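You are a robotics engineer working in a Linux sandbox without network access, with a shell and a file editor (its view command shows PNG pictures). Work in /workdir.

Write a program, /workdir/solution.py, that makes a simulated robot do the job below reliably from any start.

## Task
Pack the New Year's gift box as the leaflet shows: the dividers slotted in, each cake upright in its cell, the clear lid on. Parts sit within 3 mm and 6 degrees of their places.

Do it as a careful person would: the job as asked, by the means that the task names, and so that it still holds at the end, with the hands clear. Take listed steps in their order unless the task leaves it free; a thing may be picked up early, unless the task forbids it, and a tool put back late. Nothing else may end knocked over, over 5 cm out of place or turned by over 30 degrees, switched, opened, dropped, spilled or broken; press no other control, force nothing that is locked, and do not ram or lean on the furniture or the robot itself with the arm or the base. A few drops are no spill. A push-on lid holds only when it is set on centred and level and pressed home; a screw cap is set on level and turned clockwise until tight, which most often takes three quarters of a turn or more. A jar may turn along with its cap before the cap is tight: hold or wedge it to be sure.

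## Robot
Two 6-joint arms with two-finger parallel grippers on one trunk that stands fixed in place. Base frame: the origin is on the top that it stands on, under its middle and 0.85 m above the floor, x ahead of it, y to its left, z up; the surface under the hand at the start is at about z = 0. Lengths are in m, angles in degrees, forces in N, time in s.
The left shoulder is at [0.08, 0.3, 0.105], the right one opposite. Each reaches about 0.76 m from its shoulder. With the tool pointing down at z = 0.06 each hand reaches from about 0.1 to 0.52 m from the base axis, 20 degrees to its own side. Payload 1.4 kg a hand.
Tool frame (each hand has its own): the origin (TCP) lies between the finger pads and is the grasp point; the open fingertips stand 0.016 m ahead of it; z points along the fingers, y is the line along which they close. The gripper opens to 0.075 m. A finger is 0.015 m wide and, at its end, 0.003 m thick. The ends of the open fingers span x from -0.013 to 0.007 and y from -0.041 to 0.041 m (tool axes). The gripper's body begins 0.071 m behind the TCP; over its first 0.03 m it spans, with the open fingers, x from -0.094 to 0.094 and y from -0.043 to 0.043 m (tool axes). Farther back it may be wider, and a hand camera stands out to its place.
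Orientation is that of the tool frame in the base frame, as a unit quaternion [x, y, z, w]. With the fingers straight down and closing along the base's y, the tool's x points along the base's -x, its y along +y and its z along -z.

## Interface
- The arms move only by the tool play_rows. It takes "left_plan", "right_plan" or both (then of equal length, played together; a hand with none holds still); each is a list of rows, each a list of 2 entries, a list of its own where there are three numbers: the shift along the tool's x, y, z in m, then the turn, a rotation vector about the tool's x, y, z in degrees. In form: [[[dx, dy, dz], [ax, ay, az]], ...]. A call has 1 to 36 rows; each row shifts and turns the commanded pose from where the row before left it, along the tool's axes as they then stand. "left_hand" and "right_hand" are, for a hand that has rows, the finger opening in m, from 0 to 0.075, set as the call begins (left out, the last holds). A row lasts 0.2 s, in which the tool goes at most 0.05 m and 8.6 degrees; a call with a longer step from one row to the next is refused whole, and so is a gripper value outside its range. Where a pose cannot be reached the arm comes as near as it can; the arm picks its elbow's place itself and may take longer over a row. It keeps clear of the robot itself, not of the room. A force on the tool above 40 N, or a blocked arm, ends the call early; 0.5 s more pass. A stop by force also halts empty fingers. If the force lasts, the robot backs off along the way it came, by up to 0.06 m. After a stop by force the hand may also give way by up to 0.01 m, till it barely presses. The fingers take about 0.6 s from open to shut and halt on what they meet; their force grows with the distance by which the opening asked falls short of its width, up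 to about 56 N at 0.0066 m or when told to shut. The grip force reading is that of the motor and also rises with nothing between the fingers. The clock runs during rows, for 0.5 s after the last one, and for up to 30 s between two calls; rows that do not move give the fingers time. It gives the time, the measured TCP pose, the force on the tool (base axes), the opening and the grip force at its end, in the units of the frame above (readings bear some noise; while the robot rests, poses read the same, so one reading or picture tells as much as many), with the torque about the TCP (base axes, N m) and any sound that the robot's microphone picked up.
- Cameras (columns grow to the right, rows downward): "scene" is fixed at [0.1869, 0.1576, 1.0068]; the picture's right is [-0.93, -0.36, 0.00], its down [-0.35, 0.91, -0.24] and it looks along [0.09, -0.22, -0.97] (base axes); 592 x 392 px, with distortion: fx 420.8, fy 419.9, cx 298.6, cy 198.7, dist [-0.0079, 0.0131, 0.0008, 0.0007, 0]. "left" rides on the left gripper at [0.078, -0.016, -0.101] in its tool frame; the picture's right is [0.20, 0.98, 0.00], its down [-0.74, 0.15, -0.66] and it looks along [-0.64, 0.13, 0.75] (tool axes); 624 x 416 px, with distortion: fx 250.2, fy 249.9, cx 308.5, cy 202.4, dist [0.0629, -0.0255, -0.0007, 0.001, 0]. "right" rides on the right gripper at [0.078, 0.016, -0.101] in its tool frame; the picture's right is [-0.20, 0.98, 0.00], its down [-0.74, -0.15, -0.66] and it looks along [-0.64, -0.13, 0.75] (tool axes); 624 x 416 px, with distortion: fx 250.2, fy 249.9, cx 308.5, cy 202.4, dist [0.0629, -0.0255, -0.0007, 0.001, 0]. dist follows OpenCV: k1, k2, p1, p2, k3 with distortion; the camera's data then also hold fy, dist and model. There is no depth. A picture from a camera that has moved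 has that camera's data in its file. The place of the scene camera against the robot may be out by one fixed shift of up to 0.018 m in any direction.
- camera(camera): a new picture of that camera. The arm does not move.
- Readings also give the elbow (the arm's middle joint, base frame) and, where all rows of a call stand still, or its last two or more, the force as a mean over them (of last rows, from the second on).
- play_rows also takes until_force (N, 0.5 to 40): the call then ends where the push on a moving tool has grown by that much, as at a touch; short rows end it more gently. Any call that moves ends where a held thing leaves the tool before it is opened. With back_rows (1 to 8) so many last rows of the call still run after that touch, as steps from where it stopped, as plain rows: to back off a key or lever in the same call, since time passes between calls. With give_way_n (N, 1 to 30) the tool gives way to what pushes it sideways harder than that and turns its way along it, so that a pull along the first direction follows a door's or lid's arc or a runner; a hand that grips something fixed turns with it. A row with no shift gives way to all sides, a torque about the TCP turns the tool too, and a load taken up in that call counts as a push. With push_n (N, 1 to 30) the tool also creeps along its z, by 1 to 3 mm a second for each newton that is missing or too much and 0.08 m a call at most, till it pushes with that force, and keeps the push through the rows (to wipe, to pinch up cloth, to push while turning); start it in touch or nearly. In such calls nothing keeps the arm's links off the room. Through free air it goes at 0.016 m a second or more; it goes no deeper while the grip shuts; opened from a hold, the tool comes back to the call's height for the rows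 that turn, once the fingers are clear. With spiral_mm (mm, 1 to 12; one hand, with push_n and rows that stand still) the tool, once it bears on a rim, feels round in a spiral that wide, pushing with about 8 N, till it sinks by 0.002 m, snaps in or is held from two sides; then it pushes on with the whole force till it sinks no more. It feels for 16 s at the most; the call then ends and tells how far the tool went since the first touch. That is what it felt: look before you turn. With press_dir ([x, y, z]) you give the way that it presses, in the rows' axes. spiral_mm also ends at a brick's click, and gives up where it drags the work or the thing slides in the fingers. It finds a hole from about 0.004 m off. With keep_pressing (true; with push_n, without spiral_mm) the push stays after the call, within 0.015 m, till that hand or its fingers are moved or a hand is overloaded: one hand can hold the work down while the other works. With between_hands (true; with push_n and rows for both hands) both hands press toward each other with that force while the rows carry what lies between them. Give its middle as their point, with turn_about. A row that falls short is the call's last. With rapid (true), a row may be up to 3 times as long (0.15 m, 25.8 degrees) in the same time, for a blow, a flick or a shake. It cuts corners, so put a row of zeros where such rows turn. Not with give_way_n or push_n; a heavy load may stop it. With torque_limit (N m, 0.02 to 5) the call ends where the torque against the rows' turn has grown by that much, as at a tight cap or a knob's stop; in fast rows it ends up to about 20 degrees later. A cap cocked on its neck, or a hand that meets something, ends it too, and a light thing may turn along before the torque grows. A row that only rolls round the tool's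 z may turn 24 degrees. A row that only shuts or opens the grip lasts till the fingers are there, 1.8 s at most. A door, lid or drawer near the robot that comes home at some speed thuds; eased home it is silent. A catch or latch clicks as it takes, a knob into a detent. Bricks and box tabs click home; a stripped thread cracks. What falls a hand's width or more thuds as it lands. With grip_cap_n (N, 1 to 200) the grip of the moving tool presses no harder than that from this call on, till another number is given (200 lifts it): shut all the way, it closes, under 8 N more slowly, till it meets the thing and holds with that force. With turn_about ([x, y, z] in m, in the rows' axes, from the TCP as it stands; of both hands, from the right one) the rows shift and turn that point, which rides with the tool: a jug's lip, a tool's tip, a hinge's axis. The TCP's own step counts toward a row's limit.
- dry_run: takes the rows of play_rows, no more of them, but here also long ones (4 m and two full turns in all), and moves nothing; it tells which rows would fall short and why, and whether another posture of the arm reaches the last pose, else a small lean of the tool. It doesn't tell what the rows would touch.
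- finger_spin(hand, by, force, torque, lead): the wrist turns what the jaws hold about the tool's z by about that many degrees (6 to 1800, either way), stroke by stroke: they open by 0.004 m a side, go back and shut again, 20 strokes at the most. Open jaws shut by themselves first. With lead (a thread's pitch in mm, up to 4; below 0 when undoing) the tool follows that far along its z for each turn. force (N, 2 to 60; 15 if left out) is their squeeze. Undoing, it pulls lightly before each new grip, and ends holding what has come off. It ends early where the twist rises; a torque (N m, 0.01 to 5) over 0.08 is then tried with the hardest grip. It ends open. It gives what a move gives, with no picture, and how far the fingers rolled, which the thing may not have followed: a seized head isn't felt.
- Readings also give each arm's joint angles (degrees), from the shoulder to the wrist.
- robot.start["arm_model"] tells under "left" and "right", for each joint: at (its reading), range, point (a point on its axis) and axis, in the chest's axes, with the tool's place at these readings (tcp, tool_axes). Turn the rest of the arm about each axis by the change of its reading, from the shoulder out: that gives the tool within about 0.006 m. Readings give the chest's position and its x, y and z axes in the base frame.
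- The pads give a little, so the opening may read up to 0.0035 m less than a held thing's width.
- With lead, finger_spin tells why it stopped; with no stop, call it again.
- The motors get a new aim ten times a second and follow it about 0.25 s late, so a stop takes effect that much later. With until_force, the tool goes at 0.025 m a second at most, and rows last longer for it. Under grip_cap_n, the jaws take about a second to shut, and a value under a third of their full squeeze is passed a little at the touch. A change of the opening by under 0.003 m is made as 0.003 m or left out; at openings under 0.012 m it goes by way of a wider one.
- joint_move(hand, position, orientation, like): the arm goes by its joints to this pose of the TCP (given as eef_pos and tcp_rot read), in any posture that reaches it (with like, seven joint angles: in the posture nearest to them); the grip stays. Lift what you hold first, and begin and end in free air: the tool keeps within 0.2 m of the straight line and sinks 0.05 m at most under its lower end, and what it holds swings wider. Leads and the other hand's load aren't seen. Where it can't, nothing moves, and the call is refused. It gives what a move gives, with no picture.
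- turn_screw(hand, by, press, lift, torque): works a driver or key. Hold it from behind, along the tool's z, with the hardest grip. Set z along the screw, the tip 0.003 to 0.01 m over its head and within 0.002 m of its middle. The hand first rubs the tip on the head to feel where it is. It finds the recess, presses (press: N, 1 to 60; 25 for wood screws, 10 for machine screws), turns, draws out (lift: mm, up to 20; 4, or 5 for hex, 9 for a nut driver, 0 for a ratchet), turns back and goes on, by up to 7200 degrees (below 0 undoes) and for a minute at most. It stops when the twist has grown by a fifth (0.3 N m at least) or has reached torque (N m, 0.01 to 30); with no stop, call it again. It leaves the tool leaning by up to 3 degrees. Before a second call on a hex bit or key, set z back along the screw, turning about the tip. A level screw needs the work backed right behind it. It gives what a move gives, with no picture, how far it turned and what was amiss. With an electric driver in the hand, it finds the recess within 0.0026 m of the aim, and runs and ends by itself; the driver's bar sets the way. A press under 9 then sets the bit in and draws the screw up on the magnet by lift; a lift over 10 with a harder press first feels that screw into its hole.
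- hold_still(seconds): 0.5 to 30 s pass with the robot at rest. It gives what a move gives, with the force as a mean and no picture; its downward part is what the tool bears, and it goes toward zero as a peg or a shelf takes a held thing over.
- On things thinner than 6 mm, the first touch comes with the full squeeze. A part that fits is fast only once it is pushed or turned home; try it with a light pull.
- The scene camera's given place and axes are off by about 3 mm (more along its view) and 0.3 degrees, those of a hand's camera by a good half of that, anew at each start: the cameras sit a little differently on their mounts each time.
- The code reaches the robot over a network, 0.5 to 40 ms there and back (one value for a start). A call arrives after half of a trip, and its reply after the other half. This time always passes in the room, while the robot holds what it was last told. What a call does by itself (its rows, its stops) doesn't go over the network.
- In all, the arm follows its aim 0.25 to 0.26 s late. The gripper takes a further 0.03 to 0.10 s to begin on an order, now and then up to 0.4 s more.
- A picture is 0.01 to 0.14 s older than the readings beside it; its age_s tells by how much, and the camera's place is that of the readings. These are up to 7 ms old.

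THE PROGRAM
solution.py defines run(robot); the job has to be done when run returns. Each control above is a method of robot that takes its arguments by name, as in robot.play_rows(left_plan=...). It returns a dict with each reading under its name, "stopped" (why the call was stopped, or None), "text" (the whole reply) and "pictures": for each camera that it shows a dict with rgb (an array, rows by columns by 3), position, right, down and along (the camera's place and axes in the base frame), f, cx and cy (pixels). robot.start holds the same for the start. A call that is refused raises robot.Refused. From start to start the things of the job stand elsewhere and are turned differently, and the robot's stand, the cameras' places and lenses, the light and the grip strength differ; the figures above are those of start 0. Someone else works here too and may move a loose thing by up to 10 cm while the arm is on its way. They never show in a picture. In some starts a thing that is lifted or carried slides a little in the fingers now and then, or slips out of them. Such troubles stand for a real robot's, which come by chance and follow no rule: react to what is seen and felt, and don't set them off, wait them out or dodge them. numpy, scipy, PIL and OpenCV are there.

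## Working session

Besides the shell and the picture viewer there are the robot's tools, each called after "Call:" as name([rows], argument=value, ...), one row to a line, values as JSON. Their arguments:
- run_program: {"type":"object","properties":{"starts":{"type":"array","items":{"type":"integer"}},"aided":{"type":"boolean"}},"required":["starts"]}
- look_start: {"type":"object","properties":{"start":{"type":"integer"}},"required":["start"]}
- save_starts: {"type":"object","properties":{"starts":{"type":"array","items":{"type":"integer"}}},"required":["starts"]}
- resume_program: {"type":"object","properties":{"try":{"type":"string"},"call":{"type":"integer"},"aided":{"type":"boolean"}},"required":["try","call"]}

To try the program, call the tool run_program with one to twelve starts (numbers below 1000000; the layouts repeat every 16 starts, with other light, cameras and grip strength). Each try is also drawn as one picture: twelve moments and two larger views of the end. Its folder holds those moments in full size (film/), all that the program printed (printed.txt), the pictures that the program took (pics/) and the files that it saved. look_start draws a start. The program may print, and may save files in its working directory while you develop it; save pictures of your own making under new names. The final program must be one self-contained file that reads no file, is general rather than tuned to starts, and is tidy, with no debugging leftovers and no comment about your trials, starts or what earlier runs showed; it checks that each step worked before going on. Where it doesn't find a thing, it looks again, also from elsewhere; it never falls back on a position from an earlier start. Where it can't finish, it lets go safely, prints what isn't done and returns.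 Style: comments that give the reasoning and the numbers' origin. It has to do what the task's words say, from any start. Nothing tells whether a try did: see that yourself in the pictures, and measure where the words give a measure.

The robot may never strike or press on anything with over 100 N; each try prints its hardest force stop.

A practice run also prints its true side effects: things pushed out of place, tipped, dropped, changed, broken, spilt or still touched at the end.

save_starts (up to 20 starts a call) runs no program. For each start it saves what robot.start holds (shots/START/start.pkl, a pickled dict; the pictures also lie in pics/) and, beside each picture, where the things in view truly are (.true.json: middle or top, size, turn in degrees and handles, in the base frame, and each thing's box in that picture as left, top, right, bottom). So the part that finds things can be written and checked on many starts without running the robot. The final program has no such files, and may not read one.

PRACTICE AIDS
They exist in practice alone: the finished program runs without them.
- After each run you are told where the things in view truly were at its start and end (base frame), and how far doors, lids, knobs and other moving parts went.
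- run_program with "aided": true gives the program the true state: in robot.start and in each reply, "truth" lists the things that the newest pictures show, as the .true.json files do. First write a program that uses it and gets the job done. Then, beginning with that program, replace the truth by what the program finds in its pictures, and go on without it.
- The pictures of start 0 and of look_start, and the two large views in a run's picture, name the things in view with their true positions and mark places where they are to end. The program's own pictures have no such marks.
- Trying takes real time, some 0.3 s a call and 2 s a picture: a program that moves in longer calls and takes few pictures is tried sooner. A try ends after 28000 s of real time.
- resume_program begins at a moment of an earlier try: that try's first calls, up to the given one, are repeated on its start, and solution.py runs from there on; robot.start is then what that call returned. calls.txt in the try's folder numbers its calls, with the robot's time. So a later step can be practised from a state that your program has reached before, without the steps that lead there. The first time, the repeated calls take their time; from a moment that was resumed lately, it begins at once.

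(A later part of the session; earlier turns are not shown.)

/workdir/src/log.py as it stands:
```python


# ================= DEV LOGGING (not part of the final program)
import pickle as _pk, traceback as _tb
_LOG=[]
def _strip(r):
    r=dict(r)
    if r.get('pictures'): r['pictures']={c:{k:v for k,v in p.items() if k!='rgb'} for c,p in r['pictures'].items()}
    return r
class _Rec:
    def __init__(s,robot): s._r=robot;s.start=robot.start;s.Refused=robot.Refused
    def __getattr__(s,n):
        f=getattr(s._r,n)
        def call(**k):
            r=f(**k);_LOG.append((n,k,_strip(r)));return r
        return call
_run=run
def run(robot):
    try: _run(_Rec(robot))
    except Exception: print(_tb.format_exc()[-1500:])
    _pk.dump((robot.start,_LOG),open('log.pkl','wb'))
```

```bash
cd /workdir && cat build.sh && wc -l src/*.py dev/*.py && cat src/p1.py src/p2.py
```

```text
#!/bin/sh
cd /workdir/src; cat p1.py p2.py p3.py p4.py p5.py > ../solution.py; [ "$1" = final ] || cat log.py >> ../solution.py; python3 -m py_compile ../solution.py
   21 src/log.py
  110 src/p1.py
  300 src/p2.py
  262 src/p3.py
  132 src/p4.py
  323 src/p5.py
    9 dev/a3.py
    8 dev/a4.py
   50 dev/boxfit.py
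   53 dev/boxfit2.py
   40 dev/boxfit3.py
   43 dev/e2.py
   37 dev/e3.py
   18 dev/fing.py
   49 dev/fing2.py
   36 dev/gp.py
   38 dev/kin.py
   28 dev/lib.py
   17 dev/plan.py
   14 dev/t.py
   12 dev/t2.py
   28 dev/t3.py
   47 dev/t4.py
   46 dev/vis0.py
   56 dev/vis1.py
 1777 total
"""Pack the New Year's gift box: long divider, short dividers, cakes, lid.

The scene camera tells roughly where things are.  The joint readings are off by
up to 2 cm and 6 degrees, so each arm learns its own error from what its hand
camera sees of the box, and every grasp and every placing is aimed from close
by, by fitting the outlines of the things to that camera's picture.

Lengths are in mm and angles in degrees throughout; only the calls to the robot
are in m.  A pose is a 4 x 4 matrix.  A thing's frame lies in the middle of its
foot, with z up.
"""
import cv2
import numpy as np
from scipy.ndimage import gaussian_filter1d
from scipy.spatial.transform import Rotation


class Unfinished(Exception):
    """The job cannot be carried on."""


# ---------------------------------------------------------------- geometry

def rigid(shift=(0, 0, 0), turn=(0, 0, 0)):
    """The pose with this shift and this rotation vector."""
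    pose = np.eye(4)
    pose[:3, :3] = cv2.Rodrigues(np.radians(np.array(turn, float)))[0]
    pose[:3, 3] = shift
    return pose


def nudge(six):
    return rigid(six[:3], six[3:])


def six_of(pose):
    """Shift and rotation vector of a pose: the inverse of nudge."""
    turn = Rotation.from_matrix(pose[:3, :3]).as_rotvec(degrees=True)
    return np.r_[pose[:3, 3], turn]


def inverse(pose):
    back = np.eye(4)
    back[:3, :3] = pose[:3, :3].T
    back[:3, 3] = -pose[:3, :3].T @ pose[:3, 3]
    return back


def moved(pose, points):
    return np.asarray(points, float) @ pose[:3, :3].T + pose[:3, 3]


def upright(place, yaw=0.0):
    return rigid(place, (0, 0, yaw))


def raised(pose, height):
    return rigid((0, 0, height)) @ pose


def yaw_of(pose):
    return np.degrees(np.arctan2(pose[1, 0], pose[0, 0]))


def wrapped(angle, period=360):
    return (angle + period / 2) % period - period / 2


def spread(*sigmas):
    """The covariance of independent errors of these sizes."""
    return np.diag(np.square(np.array(sigmas, float)))


def slopes(function, at, step=1e-3):
    """The value of a vector function and its derivatives, by differences."""
    value = function(at)
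    columns = [function(at + step * unit) - value for unit in np.eye(len(at))]
    return value, np.array(columns).T / step


def dots(start, end, pitch=4.0):
    """Points about pitch apart along a line, without its two ends."""
    start, end = np.array(start, float), np.array(end, float)
    count = max(1, round(np.linalg.norm(end - start) / pitch))
    return start + np.outer((np.arange(count) + 0.5) / count, end - start)


def prism(face, depth, pitch=4.0):
    """Points along the edges of a flat polygon swept through the vector depth."""
    face = np.array(face, float)
    points = [face, face + depth]
    for corner, following in zip(face, np.roll(face, -1, 0)):
        side = dots(corner, following, pitch)
        points += [side, side + depth, dots(corner, corner + depth, pitch)]
    return np.vstack(points)


def rectangle(half_x, half_y, z):
    return np.array([(half_x, half_y, z), (-half_x, half_y, z),
                     (-half_x, -half_y, z), (half_x, -half_y, z)], float)


def lathe(profile):
    """Points on a round body, from (radius, z) pairs up its side."""
    profile = np.array(profile, float)
    rings = np.vstack([profile] + [dots(a, b) for a, b in zip(profile, profile[1:])])
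    angles = np.radians(np.arange(0, 360, 6))
    return np.array([(r * np.cos(a), r * np.sin(a), z) for r, z in rings for a in angles])


# ---------------------------------------------------------------- pictures

# Colours in the plane of (R - G, G - B) / brightness, read off the pictures:
# the hue, the distances from it at which the likeness starts to fall and is
# gone, and the saturations between which the likeness rises from 0 to 1.
COLOURS = {
    "box": (-4, 12, 22, 0.02, 0.20),
    "ribbon": (-2, 10, 20, 0.30, 0.55),
    "gold": (68, 14, 24, 0.02, 0.18),
    "green": (114, 14, 28, 0.02, 0.24),
    "pink": (-19, 7, 12, 0.02, 0.17),
    "brown": (23, 9, 17, 0.02, 0.20),
}


class Picture:
    """One camera picture, with its lens and the camera's reported pose."""

    def __init__(self, data):
        rgb = np.array(data["rgb"], np.float32)
        # Tray, counter and gripper are grey: they give the camera's colour cast.
        high, low = rgb.max(2), rgb.min(2)
        grey = rgb[(high - low < 0.25 * high) & (low > 30) & (high < 240)]
        if len(grey):
            rgb /= np.median(grey / grey.mean(1, keepdims=True), 0)
        self.rgb = rgb
        self.rows, self.columns = rgb.shape[:2]
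        red, green, blue = cv2.GaussianBlur(rgb, (0, 0), 0.7).transpose(2, 0, 1)
        total = red + green + blue + 30  # the 30 calms the grain of dark parts
        self.hue = np.degrees(np.arctan2(green - blue, red - green))
        self.saturation = np.hypot(red - green, green - blue) / total
        self.light = np.log(rgb.max(2) + 15)
        self.focal = np.array([data["f"], data.get("fy", data["f"])])
        self.centre = np.array([data["cx"], data["cy"]])
        self.distortion = np.array(data.get("dist", np.zeros(5)))
        axes = np.array([data["right"], data["down"], data["along"]]).T
        self.pose = rigid(1000 * np.array(data["position"]),
                          Rotation.from_matrix(axes).as_rotvec(degrees=True))
        self.hidden = np.zeros(rgb.shape[:2], np.uint8)
        self.likenesses = {}

    def likeness(self, colour):
        """For each pixel, from 0 to 1, how much it has this colour."""
        if colour not in self.likenesses:
            hue, near, far, pale, full = COLOURS[colour]
            by_hue = (far - abs(wrapped(self.hue - hue))) / (far - near)
            by_saturation = (self.saturation - pale) / (full - pale)
            self.likenesses[colour] = by_hue.clip(0, 1) * by_saturation.clip(0, 1)
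        return self.likenesses[colour]

    def project(self, points):
        """Pixels of points that are given in the camera's frame."""
        depth = np.maximum(points[..., 2], 10)
        x, y = points[..., 0] / depth, points[..., 1] / depth
        k1, k2, p1, p2, k3 = self.distortion
        r2 = np.minimum(x * x + y * y, 2.6)  # the lens model ends at the corners
        radial = 1 + r2 * (k1 + r2 * (k2 + r2 * k3))
        bent = [x * radial + 2 * p1 * x * y + p2 * (r2 + 2 * x * x),
                y * radial + 2 * p2 * x * y + p1 * (r2 + 2 * y * y)]
        return np.stack(bent, -1) * self.focal + self.centre

    def normals(self, points, tangents):
        """Pixels of points on edges, and the edges' unit normals there."""
        pixels = self.project(points)
        along = self.project(points + 0.1 * tangents) - pixels
        along /= np.linalg.norm(along, axis=1, keepdims=True) + 1e-12
        return pixels, np.c_[along[:, 1], -along[:, 0]]

    def covering(self, pieces, margin=2):
        """A mask of what convex pieces (camera frame) cover, margin px wider."""
        mask = np.zeros_like(self.hidden)
        for piece in pieces:
            pixels = self.project(piece).clip(-3000, 3000).round().astype(np.int32)
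            cv2.fillConvexPoly(mask, cv2.convexHull(pixels), 1)
        return cv2.dilate(mask, np.ones((2 * margin + 1,) * 2, np.uint8))

    def shows(self, pixels, hidden):
        """Which pixels lie in the picture and outside the mask hidden."""
        u, v = pixels.round().astype(int).T
        inside = (u > 3) & (u < self.columns - 4) & (v > 3) & (v < self.rows - 4)
        inside[inside] = hidden[v[inside], u[inside]] == 0
        return inside

    def find_edges(self, field, pixels, normals, span, least):
        """Seek along each normal, within span px, where field falls most steeply.

        Returns the places, and whether it falls by at least least per px there.
        """
        def steepest(profiles, steps):
            fall = -2 * gaussian_filter1d(profiles, 1.5, axis=1, order=1)
            # Of two edges that are alike, the nearer one is the likelier.
            ranked = fall * (1 - 0.3 * np.square(steps / steps[-1]))
            best = 3 + ranked[:, 3:-3].argmax(1)
            before, at, after = (fall[np.arange(len(best)), best + k] for k in (-1, 0, 1))
            vertex = (before - after) / (2 * (before - 2 * at + after) - 1e-9)
            return steps[best] + 0.5 * vertex.clip(-1, 1), at

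        def across(image, middles, steps):
            lines = middles[:, None] + normals[:, None] * steps[:, None]
            aside = normals[:, None, ::-1] * (-1, 1)
            return np.mean([sampled(image, lines + k * aside) for k in (-1, 0, 1)], 0)

        steps = np.arange(-span - 2, span + 2.01, 0.5)
        offset, fall = steepest(across(field, pixels, steps), steps)
        found = pixels + normals * offset[:, None]
        if span < 5:
            # A likeness places an edge to a pixel only; the step in the plain
            # colours, from just inside to just outside, places it to a fifth.
            steps = np.arange(-3.5, 3.51, 0.5)
            colours = across(self.rgb, found, steps)
            change = colours[:, 1:4].mean(1) - colours[:, -4:-1].mean(1)
            finer, _ = steepest(np.einsum("nsc,nc->ns", colours, change), steps)
            found = found + normals * finer[:, None]
        return found, (fall > least) & (abs(offset) < span)


def sampled(image, pixels):
    return cv2.remap(image, pixels.astype(np.float32), None, cv2.INTER_LINEAR,
                     borderMode=cv2.BORDER_REPLICATE)


# ---------------------------------------------------------------- shapes

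class Shape:
    """A body of one colour, as convex pieces given by points on their edges."""

    def __init__(self, colour, pieces):
        self.colour = colour
        self.pieces = pieces
        self.points = np.vstack(pieces)

    def seen_from(self, pose):
        return [moved(pose, piece) for piece in self.pieces]

    def outline(self, picture, pose):
        """The points on the outline at pose (camera frame), their pixels and normals."""
        flats, hulls = [], []
        for piece in self.seen_from(pose):
            flat = piece[:, :2] / np.maximum(piece[:, 2:], 10)
            corners = flat[cv2.convexHull(flat.astype(np.float32), returnPoints=False)[:, 0]]
            sides = np.roll(corners, -1, 0) - corners
            sides /= np.linalg.norm(sides, axis=1, keepdims=True) + 1e-12
            outward = np.c_[sides[:, 1], -sides[:, 0]]
            flats.append(flat)
            hulls.append((outward, (outward * corners).sum(1)))
        points, tangents = [], []
        for piece, flat, (outward, reach) in zip(self.pieces, flats, hulls):
            beyond = flat @ outward.T - reach
            on_hull = beyond.max(1) > -1e-4
            normal = outward[beyond.argmax(1)][on_hull]
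            # An edge is part of the outline if no piece lies 2 px outside of it.
            probes = flat[on_hull] + normal * 2 / picture.focal
            free = np.all([(probes @ n.T - d).max(1) > 0 for n, d in hulls], 0)
            points.append(piece[on_hull][free])
            tangents.append(normal[free] @ [(0, 1, 0), (-1, 0, 0)])
        points = np.vstack(points)
        return points, *picture.normals(moved(pose, points), np.vstack(tangents))

    def edge_sets(self, picture, pose, span):
        """What to seek: (points, pixels, normals, field, least fall per px)."""
        yield *self.outline(picture, pose), picture.likeness(self.colour), 0.08


class BoxShape(Shape):
    """The box: walls 3 thick and 27 high on a flange, 176 x 88 inside."""

    def __init__(self):
        super().__init__("box", [prism(rectangle(47, 91, 7), (0, 0, 20)),
                                 prism(rectangle(52.3, 96.3, 0.8), (0, 0, 6.2))])
        corners = rectangle(44, 88, 27)
        sides = [dots(a, b)[1:-1] for a, b in zip(corners, np.roll(corners, -1, 0))]
        self.inner = np.vstack(sides)
        self.inner_along = np.vstack([np.gradient(side, axis=0) / 4 for side in sides])

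    def edge_sets(self, picture, pose, span):
        points, pixels, normals = self.outline(picture, pose)
        # Wooden brackets, 25 long, cover the flange at its corners.
        bare = (points[:, 2] > 26) | (abs(points[:, 0]) < 28) | (abs(points[:, 1]) < 70)
        yield points[bare], pixels[bare], normals[bare], picture.likeness("box"), 0.08
        if span < 5:
            # The walls' top is a light band.  Its inner edge can be told from
            # the outer one where the band is over 3 px wide.
            along = self.inner_along
            pixels, normals = picture.normals(moved(pose, self.inner), along @ pose[:3, :3].T)
            outer = picture.project(moved(pose, self.inner + 3 * np.cross(along, (0, 0, 1))))
            wide = ((pixels - outer) * normals).sum(1) > 3
            yield self.inner[wide], pixels[wide], normals[wide], picture.light, 0.04


class FingerShape:
    """The edges of the wide open fingers that their own camera sees against the room."""

    # Ends of those edges in the tool frame, with y counted from the finger's
    # inner face; measured in the hand cameras' pictures.
    TIP, KNEE, ROOT = (6.81, 2.81, 15.89), (6.99, 7.45, -11.1), (6.89, 25.42, -54)
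    BACK = (3.99, 0.31, 17.38), (-6.59, -0.4, 13.54), (-49, 2.14, -33.89)

    def __init__(self, mount):
        edges = [(self.KNEE, self.TIP), (self.ROOT, self.KNEE), self.BACK[:2], self.BACK[1:]]
        points, tangents = [], []
        for side in (1, -1):
            for start, end in edges:
                line = (dots(start, end, 3.5)[1:-1] + (0, 37.5, 0)) * (1, side, 1)
                along = np.subtract(start, end) * (side, 1, side)
                points.append(line)
                tangents.append(np.tile(along / np.linalg.norm(along), (len(line), 1)))
        # Kept in the frame of the reported camera, whose error is what is fitted.
        self.points = moved(inverse(mount), np.vstack(points))
        self.tangents = np.vstack(tangents) @ mount[:3, :3]

    def edge_sets(self, picture, pose, span):
        edges = picture.normals(moved(pose, self.points), self.tangents @ pose[:3, :3].T)
        yield self.points, *edges, -picture.light, 0.05


def divider_shape(length):
    """A card 27 high and 2 thick along x, its lower corners cut off."""
    end = length / 2
    face = [(end, -1, 27), (-end, -1, 27), (-end, -1, 3), (2 - end, -1, 0),
            (end - 2, -1, 0), (end, -1, 3)]
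    return Shape("gold", [prism(face, (0, 2, 0), 2.5)])


def cup_cake_shape(colour):
    return Shape(colour, [lathe([(14.7, 0), (16.6, 25.5), (14.7, 33.8)])])


class LidShape(Shape):
    """The lid is clear; what shows is the ribbon round its middle, and the bow."""

    def __init__(self):
        top = prism(rectangle(51.5, 9, 45.1), (0, 0, 0.3), 3)
        bow = lathe([(13.3, 45.4), (14.5, 59), (7.8, 63)])[::2]
        sides = [prism(rectangle(0.15, 9, 0) + (x, 0, 0), (0, 0, 45.4), 3) for x in (-51.5, 51.5)]
        super().__init__("ribbon", [top, bow, *sides])
        # Down the walls the ribbon shows from outside only.
        self.views = [Shape("ribbon", [top, bow, *side]) for side in (sides[:1], [], sides[1:])]

    def outline(self, picture, pose):
        return self.views[np.digitize(inverse(pose)[0, 3], (-51.5, 51.5))].outline(picture, pose)


BOX = BoxShape()


class Fit:
    """The pose (camera frame) at which a shape's edges best meet a picture's.

    guess and covariance, the latter for a nudge in the shape's own frame, say
    what was known before.  The edges are first sought as far off as that
    allows, then in ever narrower spans.  Results: pose, change (the nudge from
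    guess), covariance, due (edge points that should show), met (those that
    do, within a pixel).
    """

    def __init__(self, picture, shape, guess, covariance, hidden=0):
        hidden = picture.hidden | hidden
        self.change, self.covariance = np.zeros(6), covariance
        self.pose, self.due, self.met = guess, 0, 0
        prior = np.linalg.inv(covariance)
        sample = shape.points[::len(shape.points) // 20]
        _, motion = slopes(lambda x: picture.project(moved(guess @ nudge(x), sample)).ravel(),
                           self.change)
        doubt = np.sqrt(np.percentile(np.sum(motion @ covariance * motion, 1), 75))
        for span in [s for s in (30, 16, 8) if s < 4 * doubt] + [4, 2.5, 2]:
            points, normals, found, due = self.measure(picture, shape, span, hidden)
            if len(points) < 6:
                self.met = 0
                return

            def misses(change):
                pixels = picture.project(moved(guess @ nudge(change), points))
                return ((pixels - found) * normals).sum(1)

            # Single points are good to 0.2 px, but err alike along an edge, so
            # each counts as 1 px.  Cauchy weights fade out the wrong ones.
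            scale = max(0.5, span / 4)
            for _ in range(4):
                miss, slope = slopes(misses, self.change)
                weighted = slope.T / (4 * (scale ** 2 + miss ** 2))
                self.covariance = np.linalg.inv(weighted @ slope + prior)
                self.change = self.change - self.covariance @ (weighted @ miss + prior @ self.change)
            self.pose = guess @ nudge(self.change)
            self.due, self.met = due, int(np.sum(abs(misses(self.change)) < 1))

    def measure(self, picture, shape, span, hidden):
        parts, due = [(np.zeros((0, 3)), np.zeros((0, 2)), np.zeros((0, 2)))], 0
        for points, pixels, normals, field, least in shape.edge_sets(picture, self.pose, span):
            shown = picture.shows(pixels, hidden)
            due += shown.sum()
            if shown.any():
                found, clear = picture.find_edges(field, pixels[shown], normals[shown], span, least)
                clear &= picture.shows(found, hidden)
                parts.append((points[shown][clear], normals[shown][clear], found[clear]))
        return *(np.vstack(part) for part in zip(*parts)), due

    def good(self, count, share):
        return self.met >= max(count, share * self.due)
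```

```bash
cd /workdir && cat src/p3.py
```

```text
# ---------------------------------------------------------------- the arms

JOINTS = [0, 1, 3, 4, 5, 6]  # the third of the seven readings is a fixed dummy
WIDE = 75  # the full opening

# How far a joint's command must lead it before friction lets it move, and half
# the play of its gear (weight keeps shoulder and elbow on one flank); both
# measured by stepping the joints to and fro.
FRICTION = np.array([0.45, 0.9, 0.95, 0.75, 0.65, 0.6])
PLAY = np.array([0.17, 0, 0, 0.17, 0.17, 0.17])
# Steps smaller than this move the tool by under 0.3 mm, and friction would
# spoil more than they mend.
LEAST_STEP = np.array([0.04, 0.05, 0.05, 0.1, 0.12, 0.2])

# Likely sizes of the terms of a joint's error, in the order of Arm.true_pose:
# what wanders from move to move, play, zero, four waves of the gear, and the
# bending that comes with the angle of each joint (per 100 degrees).
JOINT_DOUBTS = [0.1, 0.06, 2.5] + [0.35] * 4 + [0.4] * 6
# The same for the hand on the wrist, and for the scene camera's place, which
# sets the frame that things are found in.
HAND_DOUBTS = [1.5, 1.5, 1.5, 0.15, 0.15, 0.15]
FRAME_DOUBTS = [10, 10, 2, 0.05, 0.05, 0.5]
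TERMS = 6 * len(JOINT_DOUBTS)


class Halted(Exception):
    """The robot ended a move early: a knock, or the load left the fingers."""


class Arm:
    """One arm, moved to true poses through a Kalman filter over its errors."""

    def __init__(self, robot, side):
        self.robot, self.side = robot, side
        start = robot.start
        model = start["arm_model"][side]
        chest = np.array(start["chest position"])
        axes = np.array(model["axis"])[JOINTS]
        self.axes = axes / np.linalg.norm(axes, axis=1, keepdims=True)
        self.pivots = 1000 * (np.array(model["point"])[JOINTS] + chest)
        self.home = np.array(model["at"])[JOINTS]
        self.limits = np.array(model["range"])[JOINTS].T
        turn = Rotation.from_matrix(np.array(model["tool_axes"]).T).as_rotvec(degrees=True)
        self.home_pose = rigid(1000 * (model["tcp"] + chest), turn)

        self.errors = np.zeros(TERMS + 12)
        self.errors[1:TERMS:len(JOINT_DOUBTS)] = -PLAY
        self.covariance = spread(*JOINT_DOUBTS * 6, *HAND_DOUBTS, *FRAME_DOUBTS)
        self.angles = self.home
        self.flanks = np.zeros(6)  # where each gear stands in its play, -1 to 1
        self.leads = np.array([-FRICTION, FRICTION])  # going down, going up
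        self.command = self.home
        self.in_step = True  # whether self.command is what the robot holds
        self.opening = 1000 * start[side + "_opening"]

        # The camera sits some 2 mm off its stated place; the fingers in its
        # picture show by how much.
        picture = Picture(start["pictures"][side])
        self.mount = inverse(self.home_pose) @ picture.pose
        self.mount_covariance = spread(2, 2, 2, 0.17, 0.17, 0.17)
        self.place_camera(picture)

    def place_camera(self, picture):
        fit = Fit(picture, FingerShape(self.mount), np.eye(4), self.mount_covariance)
        if fit.good(30, 0.6):
            self.mount = self.mount @ inverse(fit.pose)
            self.mount_covariance = fit.covariance

    # -- kinematics

    def chain(self, angles):
        """The tool's pose at these joint angles, and its motion per degree of each."""
        pose, axes, pivots = np.eye(4), [], []
        for axis, pivot, turn in zip(self.axes, self.pivots, angles - self.home):
            axes.append(pose[:3, :3] @ axis)
            pivots.append(moved(pose, pivot))
            step = rigid(turn=axis * turn)
            step[:3, 3] = pivot - step[:3, :3] @ pivot
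            pose = pose @ step
        pose = pose @ self.home_pose
        shifts = np.radians(np.cross(axes, pose[:3, 3] - np.array(pivots)))
        return pose, np.hstack([shifts, axes]).T

    def true_pose(self, angles, errors=None):
        """Where the tool truly is when the joints read angles; as chain."""
        errors = self.errors if errors is None else errors
        phase = np.radians(angles)
        terms = np.c_[np.ones(6), self.flanks, np.ones(6), np.sin(phase), np.cos(phase),
                      np.sin(2 * phase), np.cos(2 * phase),
                      np.tile((angles - self.home) / 100, (6, 1))]
        pose, motion = self.chain(angles + (terms * errors[:TERMS].reshape(6, -1)).sum(1))
        return nudge(errors[-6:]) @ pose @ nudge(errors[-12:-6]), motion

    @property
    def pose(self):
        return self.true_pose(self.angles)[0]

    @property
    def camera(self):
        return self.pose @ self.mount

    def solve(self, goal, angles=None, margin=2.0, model=None):
        """The readings at which the tool is at goal, and how far it falls short.

        The joints stay margin inside their ranges, which leaves room for the
        command's lead.  At a joint's end it is mostly the tilt that gives.
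        """
        angles = self.angles if angles is None else angles
        low, high = self.limits[0] + margin, self.limits[1] - margin
        for _ in range(25):
            pose, motion = (model or self.true_pose)(angles)
            miss = np.r_[goal[:3, 3] - pose[:3, 3], six_of(goal @ inverse(pose))[3:]]
            step = np.linalg.solve(motion.T @ motion + 1e-3 * np.eye(6), motion.T @ miss)
            stuck = (angles >= high) & (step > 0) | (angles <= low) & (step < 0)
            if stuck.any():
                step = np.linalg.lstsq(motion * ~stuck, miss, rcond=1e-3)[0]
            angles = np.clip(angles + step / max(1, abs(step).max() / 20), low, high)
            if abs(step).max() < 0.003:
                break
        return angles, np.linalg.norm(miss)

    def reaches(self, goal, margin=5.0):
        return self.solve(goal, self.home, margin)[1] < 0.5

    def bearing(self, place):
        """The direction from the arm's foot to a place."""
        x, y = place[:2] - self.pivots[0, :2]
        return np.degrees(np.arctan2(y, x))

    # -- learning its errors

    def sight(self, picture, shape, pose, hidden):
        """Correct the errors by a picture of a shape that stands at a known pose."""
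        def expected(errors):
            return inverse(self.true_pose(self.angles, errors)[0] @ self.mount) @ pose

        guess = expected(self.errors)
        _, slope = slopes(lambda errors: six_of(inverse(guess) @ expected(errors)), self.errors)
        before = slope @ self.covariance @ slope.T
        fit = Fit(picture, shape, guess, before, hidden)
        # 40 is far beyond the 22 that six honest errors pass once in 1000 times.
        if not fit.good(35, 0.55) or fit.change @ np.linalg.solve(before, fit.change) > 40:
            return False
        gain = self.covariance @ slope.T @ np.linalg.inv(before)
        for _ in range(3):
            self.errors = self.errors + gain @ six_of(inverse(expected(self.errors)) @ fit.pose)
        self.covariance = self.covariance - gain @ (before - fit.covariance) @ gain.T
        return True

    def wander(self, travel):
        """Forget the wandering part of the errors as the joints travel."""
        places = np.arange(0, TERMS, len(JOINT_DOUBTS))
        kept = np.ones(len(self.errors))
        kept[places] = np.exp(-(abs(travel) + 0.5) / 4)
        self.errors = self.errors * kept
        self.covariance = self.covariance * np.outer(kept, kept)
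        self.covariance[places, places] += JOINT_DOUBTS[0] ** 2 * (1 - kept[places] ** 2)

    # -- moving

    def read(self, reply, turning_points=(), expected=None):
        """Take in a reply's readings, after a move by way of these joint angles."""
        turn = Rotation.from_quat(reply[self.side + "_tcp_rot"]).as_rotvec(degrees=True)
        pose = rigid(1000 * np.array(reply[self.side + "_eef_pos"]), turn)
        # The pose reads finer than the joint angles do.
        coarse = np.array(reply[self.side + "_joint angles"])[JOINTS]
        angles = self.solve(pose, coarse, -5, self.chain)[0]
        self.wander(angles - self.angles)
        for point in [point + angles - expected for point in turning_points] + [angles]:
            self.flanks = np.clip(self.flanks + (point - self.angles) / PLAY.max(), -1, 1)
            self.angles = point
        self.opening = 1000 * reply[self.side + "_opening"]

    def play(self, commands, **options):
        """Play rows through these joint commands; returns the last reply."""
        rows, pose = [], self.chain(self.command)[0]
        for command in commands:
            goal = self.chain(command)[0]
            whole = six_of(inverse(pose) @ goal)
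            # A row may go 50 mm and 8.6 degrees.
            parts = 1 + int(max(np.linalg.norm(whole[:3]) / 48, np.linalg.norm(whole[3:]) / 8.3))
            for left in range(parts, 0, -1):
                row = six_of(inverse(pose) @ goal) / left
                rows.append([(row[:3] / 1000).tolist(), row[3:].tolist()])
                pose = pose @ nudge(row)
        self.command = commands[-1]
        for first in range(0, len(rows), 36):
            reply = self.robot.play_rows(**{self.side + "_plan": rows[first:first + 36]}, **options)
            if reply["stopped"] or "out of reach" in reply["text"]:
                self.read(reply)
                self.command, self.in_step = self.angles, False
                raise Halted(reply["stopped"] or "out of reach")
        return reply

    def go(self, *goals, pace=40, opening=None, touching=False):
        """Move the tool through true poses, at most pace mm a row.

        Each leg is straight in the joints, so each joint turns one way and its
        friction and play can be taken up, in a row of its own, before it starts.
        """
        commands, stops = [self.command], []
        aim, reading, ways = self.angles, self.angles, np.zeros(6)
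        for goal in goals:
            travel = self.solve(goal, aim)[0] - aim
            travel[abs(travel) < LEAST_STEP] = 0
            way = np.sign(travel)
            taken_up = aim + PLAY * (way - self.flanks)
            ready = np.where(way, taken_up + np.where(way > 0, *self.leads[::-1]), commands[-1])
            if abs(ready - commands[-1]).max() > 0.3:
                commands.append(ready)
            leg = six_of(inverse(self.chain(aim)[0]) @ self.chain(aim + travel)[0])
            length = max(np.linalg.norm(leg[:3]), 5.5 * np.linalg.norm(leg[3:]))
            count = 1 + int(1.5 * length / pace)  # the eased leg's top speed is 1.5 its mean
            for share in np.arange(1, count + 1) / count:
                commands.append(ready + travel * share ** 2 * (3 - 2 * share))
            aim = aim + travel
            reading = np.where(way, taken_up + travel, reading)
            ways = np.where(way, travel, ways)
            stops.append(reading)
        options = {} if opening is None else {self.side + "_hand": opening / 1000}
        commands = np.clip(commands[1:] + commands[-1:], *(self.limits + [[0.2], [-0.2]]))
        self.read(self.play(commands, **options), stops[:-1], reading)
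        if not touching:
            # Friction differs from robot to robot and with the posture.
            for row, slid in zip(self.leads, (ways < -0.4, ways > 0.4)):
                row[slid] += 0.25 * (self.command - self.angles - row)[slid].clip(-0.6, 0.6)

    def set_fingers(self, opening, force=200):
        options = {self.side + "_hand": opening / 1000, "grip_cap_n": force}
        self.read(self.play([self.command], **options))

    def get_in_step(self):
        """After a halt the robot's command is unknown: set it anew.  Needs free air."""
        if not self.in_step:
            pose = self.chain(self.angles)[0]
            self.command, self.in_step = self.angles, True
            self.read(self.robot.joint_move(
                hand=self.side, position=(pose[:3, 3] / 1000).tolist(),
                orientation=Rotation.from_matrix(pose[:3, :3]).as_quat().tolist(),
                like=np.insert(self.angles, 2, 0).tolist()))

    # -- the hand

    def picture(self):
        """A picture from the hand's camera, with the hand itself marked as hidden."""
        picture = Picture(self.robot.camera(camera=self.side)["pictures"][self.side])
        pieces = [moved(inverse(self.mount), piece) for piece in hand_pieces(self.opening)]
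        picture.hidden = picture.covering(pieces, 3)
        picture.hidden[345:] = 1  # the gripper's body fills the rows below
        return picture


def hand_pieces(opening):
    """Convex pieces round the fingers and the rail that they ride on (tool frame)."""
    knee = [(7, 0, -11), (7, 7.5, -11), (-28, 0, -11), (-28, 7.5, -11)]
    tip = knee + [(7, 0, 16), (7, 3, 16), (-7, 0, 14), (-7, 3, 14)]
    root = knee + [(7, 0, -70), (7, 26, -54), (7, 26, -70), (-49, 2, -34), (-49, 26, -60)]
    fingers = [(np.array(piece) + (0, opening / 2, 0)) * (1, side, 1)
               for piece in (tip, root) for side in (1, -1)]
    return fingers + [np.array([(x, y, z) for x in (7, -20) for y in (-50, 50) for z in (-62, -100)])]
```

```bash
cd /workdir && cat src/p4.py src/log.py
```

```text
# ---------------------------------------------------------------- the things

TRAY = 11  # height of the tray's top, which everything stands on
FLOOR = 3  # of the box's floor over that


class Kind:
    """What is known about a kind of part, and how it is handled.

    half, radius: its footprint, a rectangle with rounded corners; height.
    grip: the point between the pads (own frame); width: its thickness there;
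    force: the squeeze; gape: the opening to come at it with.
    """

    def __init__(self, name, shape, half, radius, height, grip, width, force, gape):
        self.name, self.shape = name, shape
        self.half, self.radius, self.height = np.array(half, float), radius, height
        self.grip, self.width, self.force, self.gape = np.array(grip, float), width, force, gape
        self.round = radius > 0
        self.foot = rectangle(*(self.half + 0.7 * radius), 0)


def cake_kind(name, shape):
    # In its cell a cake stands 11 above the dividers; the fingertips, 5 below
    # the pads' middle, stay over those.  It dents at 7 N.
    return Kind(name, shape, (0, 0), 16.5, 38, (0, 0, 33), 33, 3.5, 54)


def divider_kind(name, length):
    # Held 22 off its middle, the fingers come down in the middle of a cell and
    # the camera sees the near end.  In the rack the cards are 32 apart.
    return Kind(name, divider_shape(length), (length / 2, 1), 0, 27, (-22, 0, 20), 2, 25, 22)


LONG = divider_kind("long divider", 174)
SHORT = divider_kind("short divider", 86)
GREEN = cake_kind("green tea cake", cup_cake_shape("green"))
PINK = cake_kind("strawberry cake", cup_cake_shape("pink"))
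CANELE = cake_kind("canele", Shape("brown", [lathe([(16.2, 0), (13.8, 32.4), (12.8, 35.6)])]))
LID = Kind("lid", LidShape(), (51.5, 95.5), 0, 66, (0, 0, 53), 27, 15, 56)
GIFT_BOX = Kind("box", BOX, (52.5, 96.5), 0, 41, (0, 0, 0), 0, 0, 0)  # as high as its cakes

# The leaflet's steps: each part and its pose in the box's frame, where x leads
# away from the robot and y to its left.  The cells are 44 apart.
STEPS = (
    [(LONG, upright((0, 0, FLOOR), 90))]
    + [(SHORT, upright((0, y, FLOOR))) for y in (44, 0, -44)]
    + [(kind, upright((22, y, FLOOR)))
       for kind, y in zip((GREEN, CANELE, PINK, CANELE), (66, 22, -22, -66))]
    + [(kind, upright((-22, y, FLOOR)))
       for kind, y in zip((CANELE, PINK, CANELE, GREEN), (66, 22, -22, -66))]
    + [(LID, upright((0, 0, 7)))])

# The tray, 330 x 500, in the frame of the box that is bracketed to it.
TRAY_LOW, TRAY_HIGH = np.array([-70, -151]), np.array([260, 349])


class Thing:
    def __init__(self, kind, pose):
        self.kind, self.pose = kind, pose

    @property
    def place(self):
        return self.pose[:3, 3]

    def distance(self, points):
        """How far points lie from the footprint, seen from above."""
        outside = abs(moved(inverse(self.pose), points)[..., :2]) - self.kind.half
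        return np.linalg.norm(outside.clip(0), axis=-1) - self.kind.radius


class TopView:
    """The scene picture as if seen from straight above, 2 mm to the cell."""

    def __init__(self, picture):
        self.picture = picture
        self.grid = np.stack(np.meshgrid(np.arange(60., 680, 2), np.arange(-460., 460, 2), [0],
                                         indexing="ij"), -1)[:, :, 0]

    def candidates(self, kind, half, height, allowed, count):
        """The best poses of a patch of the kind's colour: full inside, bare round it."""
        points = moved(inverse(self.picture.pose), self.grid + (0, 0, TRAY + height))
        view = sampled(self.picture.likeness(kind.shape.colour), self.picture.project(points))
        size = int(np.linalg.norm(half) / 2) + 6
        cells = self.grid[:2 * size + 1, :2 * size + 1] - self.grid[size, size]
        yaws = [0] if kind.round else np.arange(-90, 90, 3)
        scores = []
        for yaw in yaws:
            local = abs(moved(upright((0, 0, 0), -yaw), cells)[..., :2])
            beyond = (np.linalg.norm(local, axis=-1) - half[0] if kind.round
                      else (local - half).max(-1))
            inside, around = beyond < 0, (beyond > 3) & (beyond < 10)
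            scores.append(cv2.filter2D(view, -1, inside / inside.sum() - around / around.sum()))
        best, yaws = np.max(scores, 0) * allowed, np.take(yaws, np.argmax(scores, 0))
        for _ in range(count):
            cell = np.unravel_index(best.argmax(), best.shape)
            if best[cell] < 0.3:
                return
            thing = Thing(kind, upright(self.grid[cell] + (0, 0, TRAY), yaws[cell]))
            yield thing
            best = best * (thing.distance(self.grid) > 14)

    def find(self, kind, half, height, allowed, count):
        """Up to count things of a kind, set exactly by their outlines."""
        things = []
        for thing in self.candidates(kind, np.array(half), height, allowed, count):
            guess = inverse(self.picture.pose) @ thing.pose
            fit = Fit(self.picture, kind.shape, guess, spread(4, 4, 0.01, 0.01, 0.01, 3))
            thing.pose = upright(moved(thing.pose, fit.change[:3]),
                                 0 if kind.round else yaw_of(thing.pose) + fit.change[5])
            things.append(thing)
        return things

    def box(self):
        boxes = self.find(GIFT_BOX, (50, 94), 15, self.grid[..., 0] < 420, 1)
        return boxes[0] if boxes else None

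    def loose_things(self, box):
        """The parts on the tray; round it, tape and leaflet have the same colours."""
        local = moved(inverse(box.pose), self.grid)[..., :2]
        allowed = np.all((local > TRAY_LOW + 12) & (local < TRAY_HIGH - 8), -1)
        allowed &= box.distance(self.grid) > 5
        things = []
        for kind, half, height, count in (
                (LID, (52, 8), 42, 1), (LONG, (87, 4), 16, 1), (SHORT, (43, 4), 16, 3),
                (GREEN, (16, 16), 25, 2), (PINK, (16, 16), 25, 2), (CANELE, (16, 16), 20, 4)):
            for thing in self.find(kind, half, height, allowed, count):
                things.append(thing)
                allowed = allowed & (thing.distance(self.grid) > 12)
        return things




# ================= DEV LOGGING (not part of the final program)
import pickle as _pk, traceback as _tb
_LOG=[]
def _strip(r):
    r=dict(r)
    if r.get('pictures'): r['pictures']={c:{k:v for k,v in p.items() if k!='rgb'} for c,p in r['pictures'].items()}
    return r
class _Rec:
    def __init__(s,robot): s._r=robot;s.start=robot.start;s.Refused=robot.Refused
    def __getattr__(s,n):
        f=getattr(s._r,n)
        def call(**k):
            r=f(**k);_LOG.append((n,k,_strip(r)));return r
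        return call
_run=run
def run(robot):
    try: _run(_Rec(robot))
    except Exception: print(_tb.format_exc()[-1500:])
    _pk.dump((robot.start,_LOG),open('log.pkl','wb'))
```

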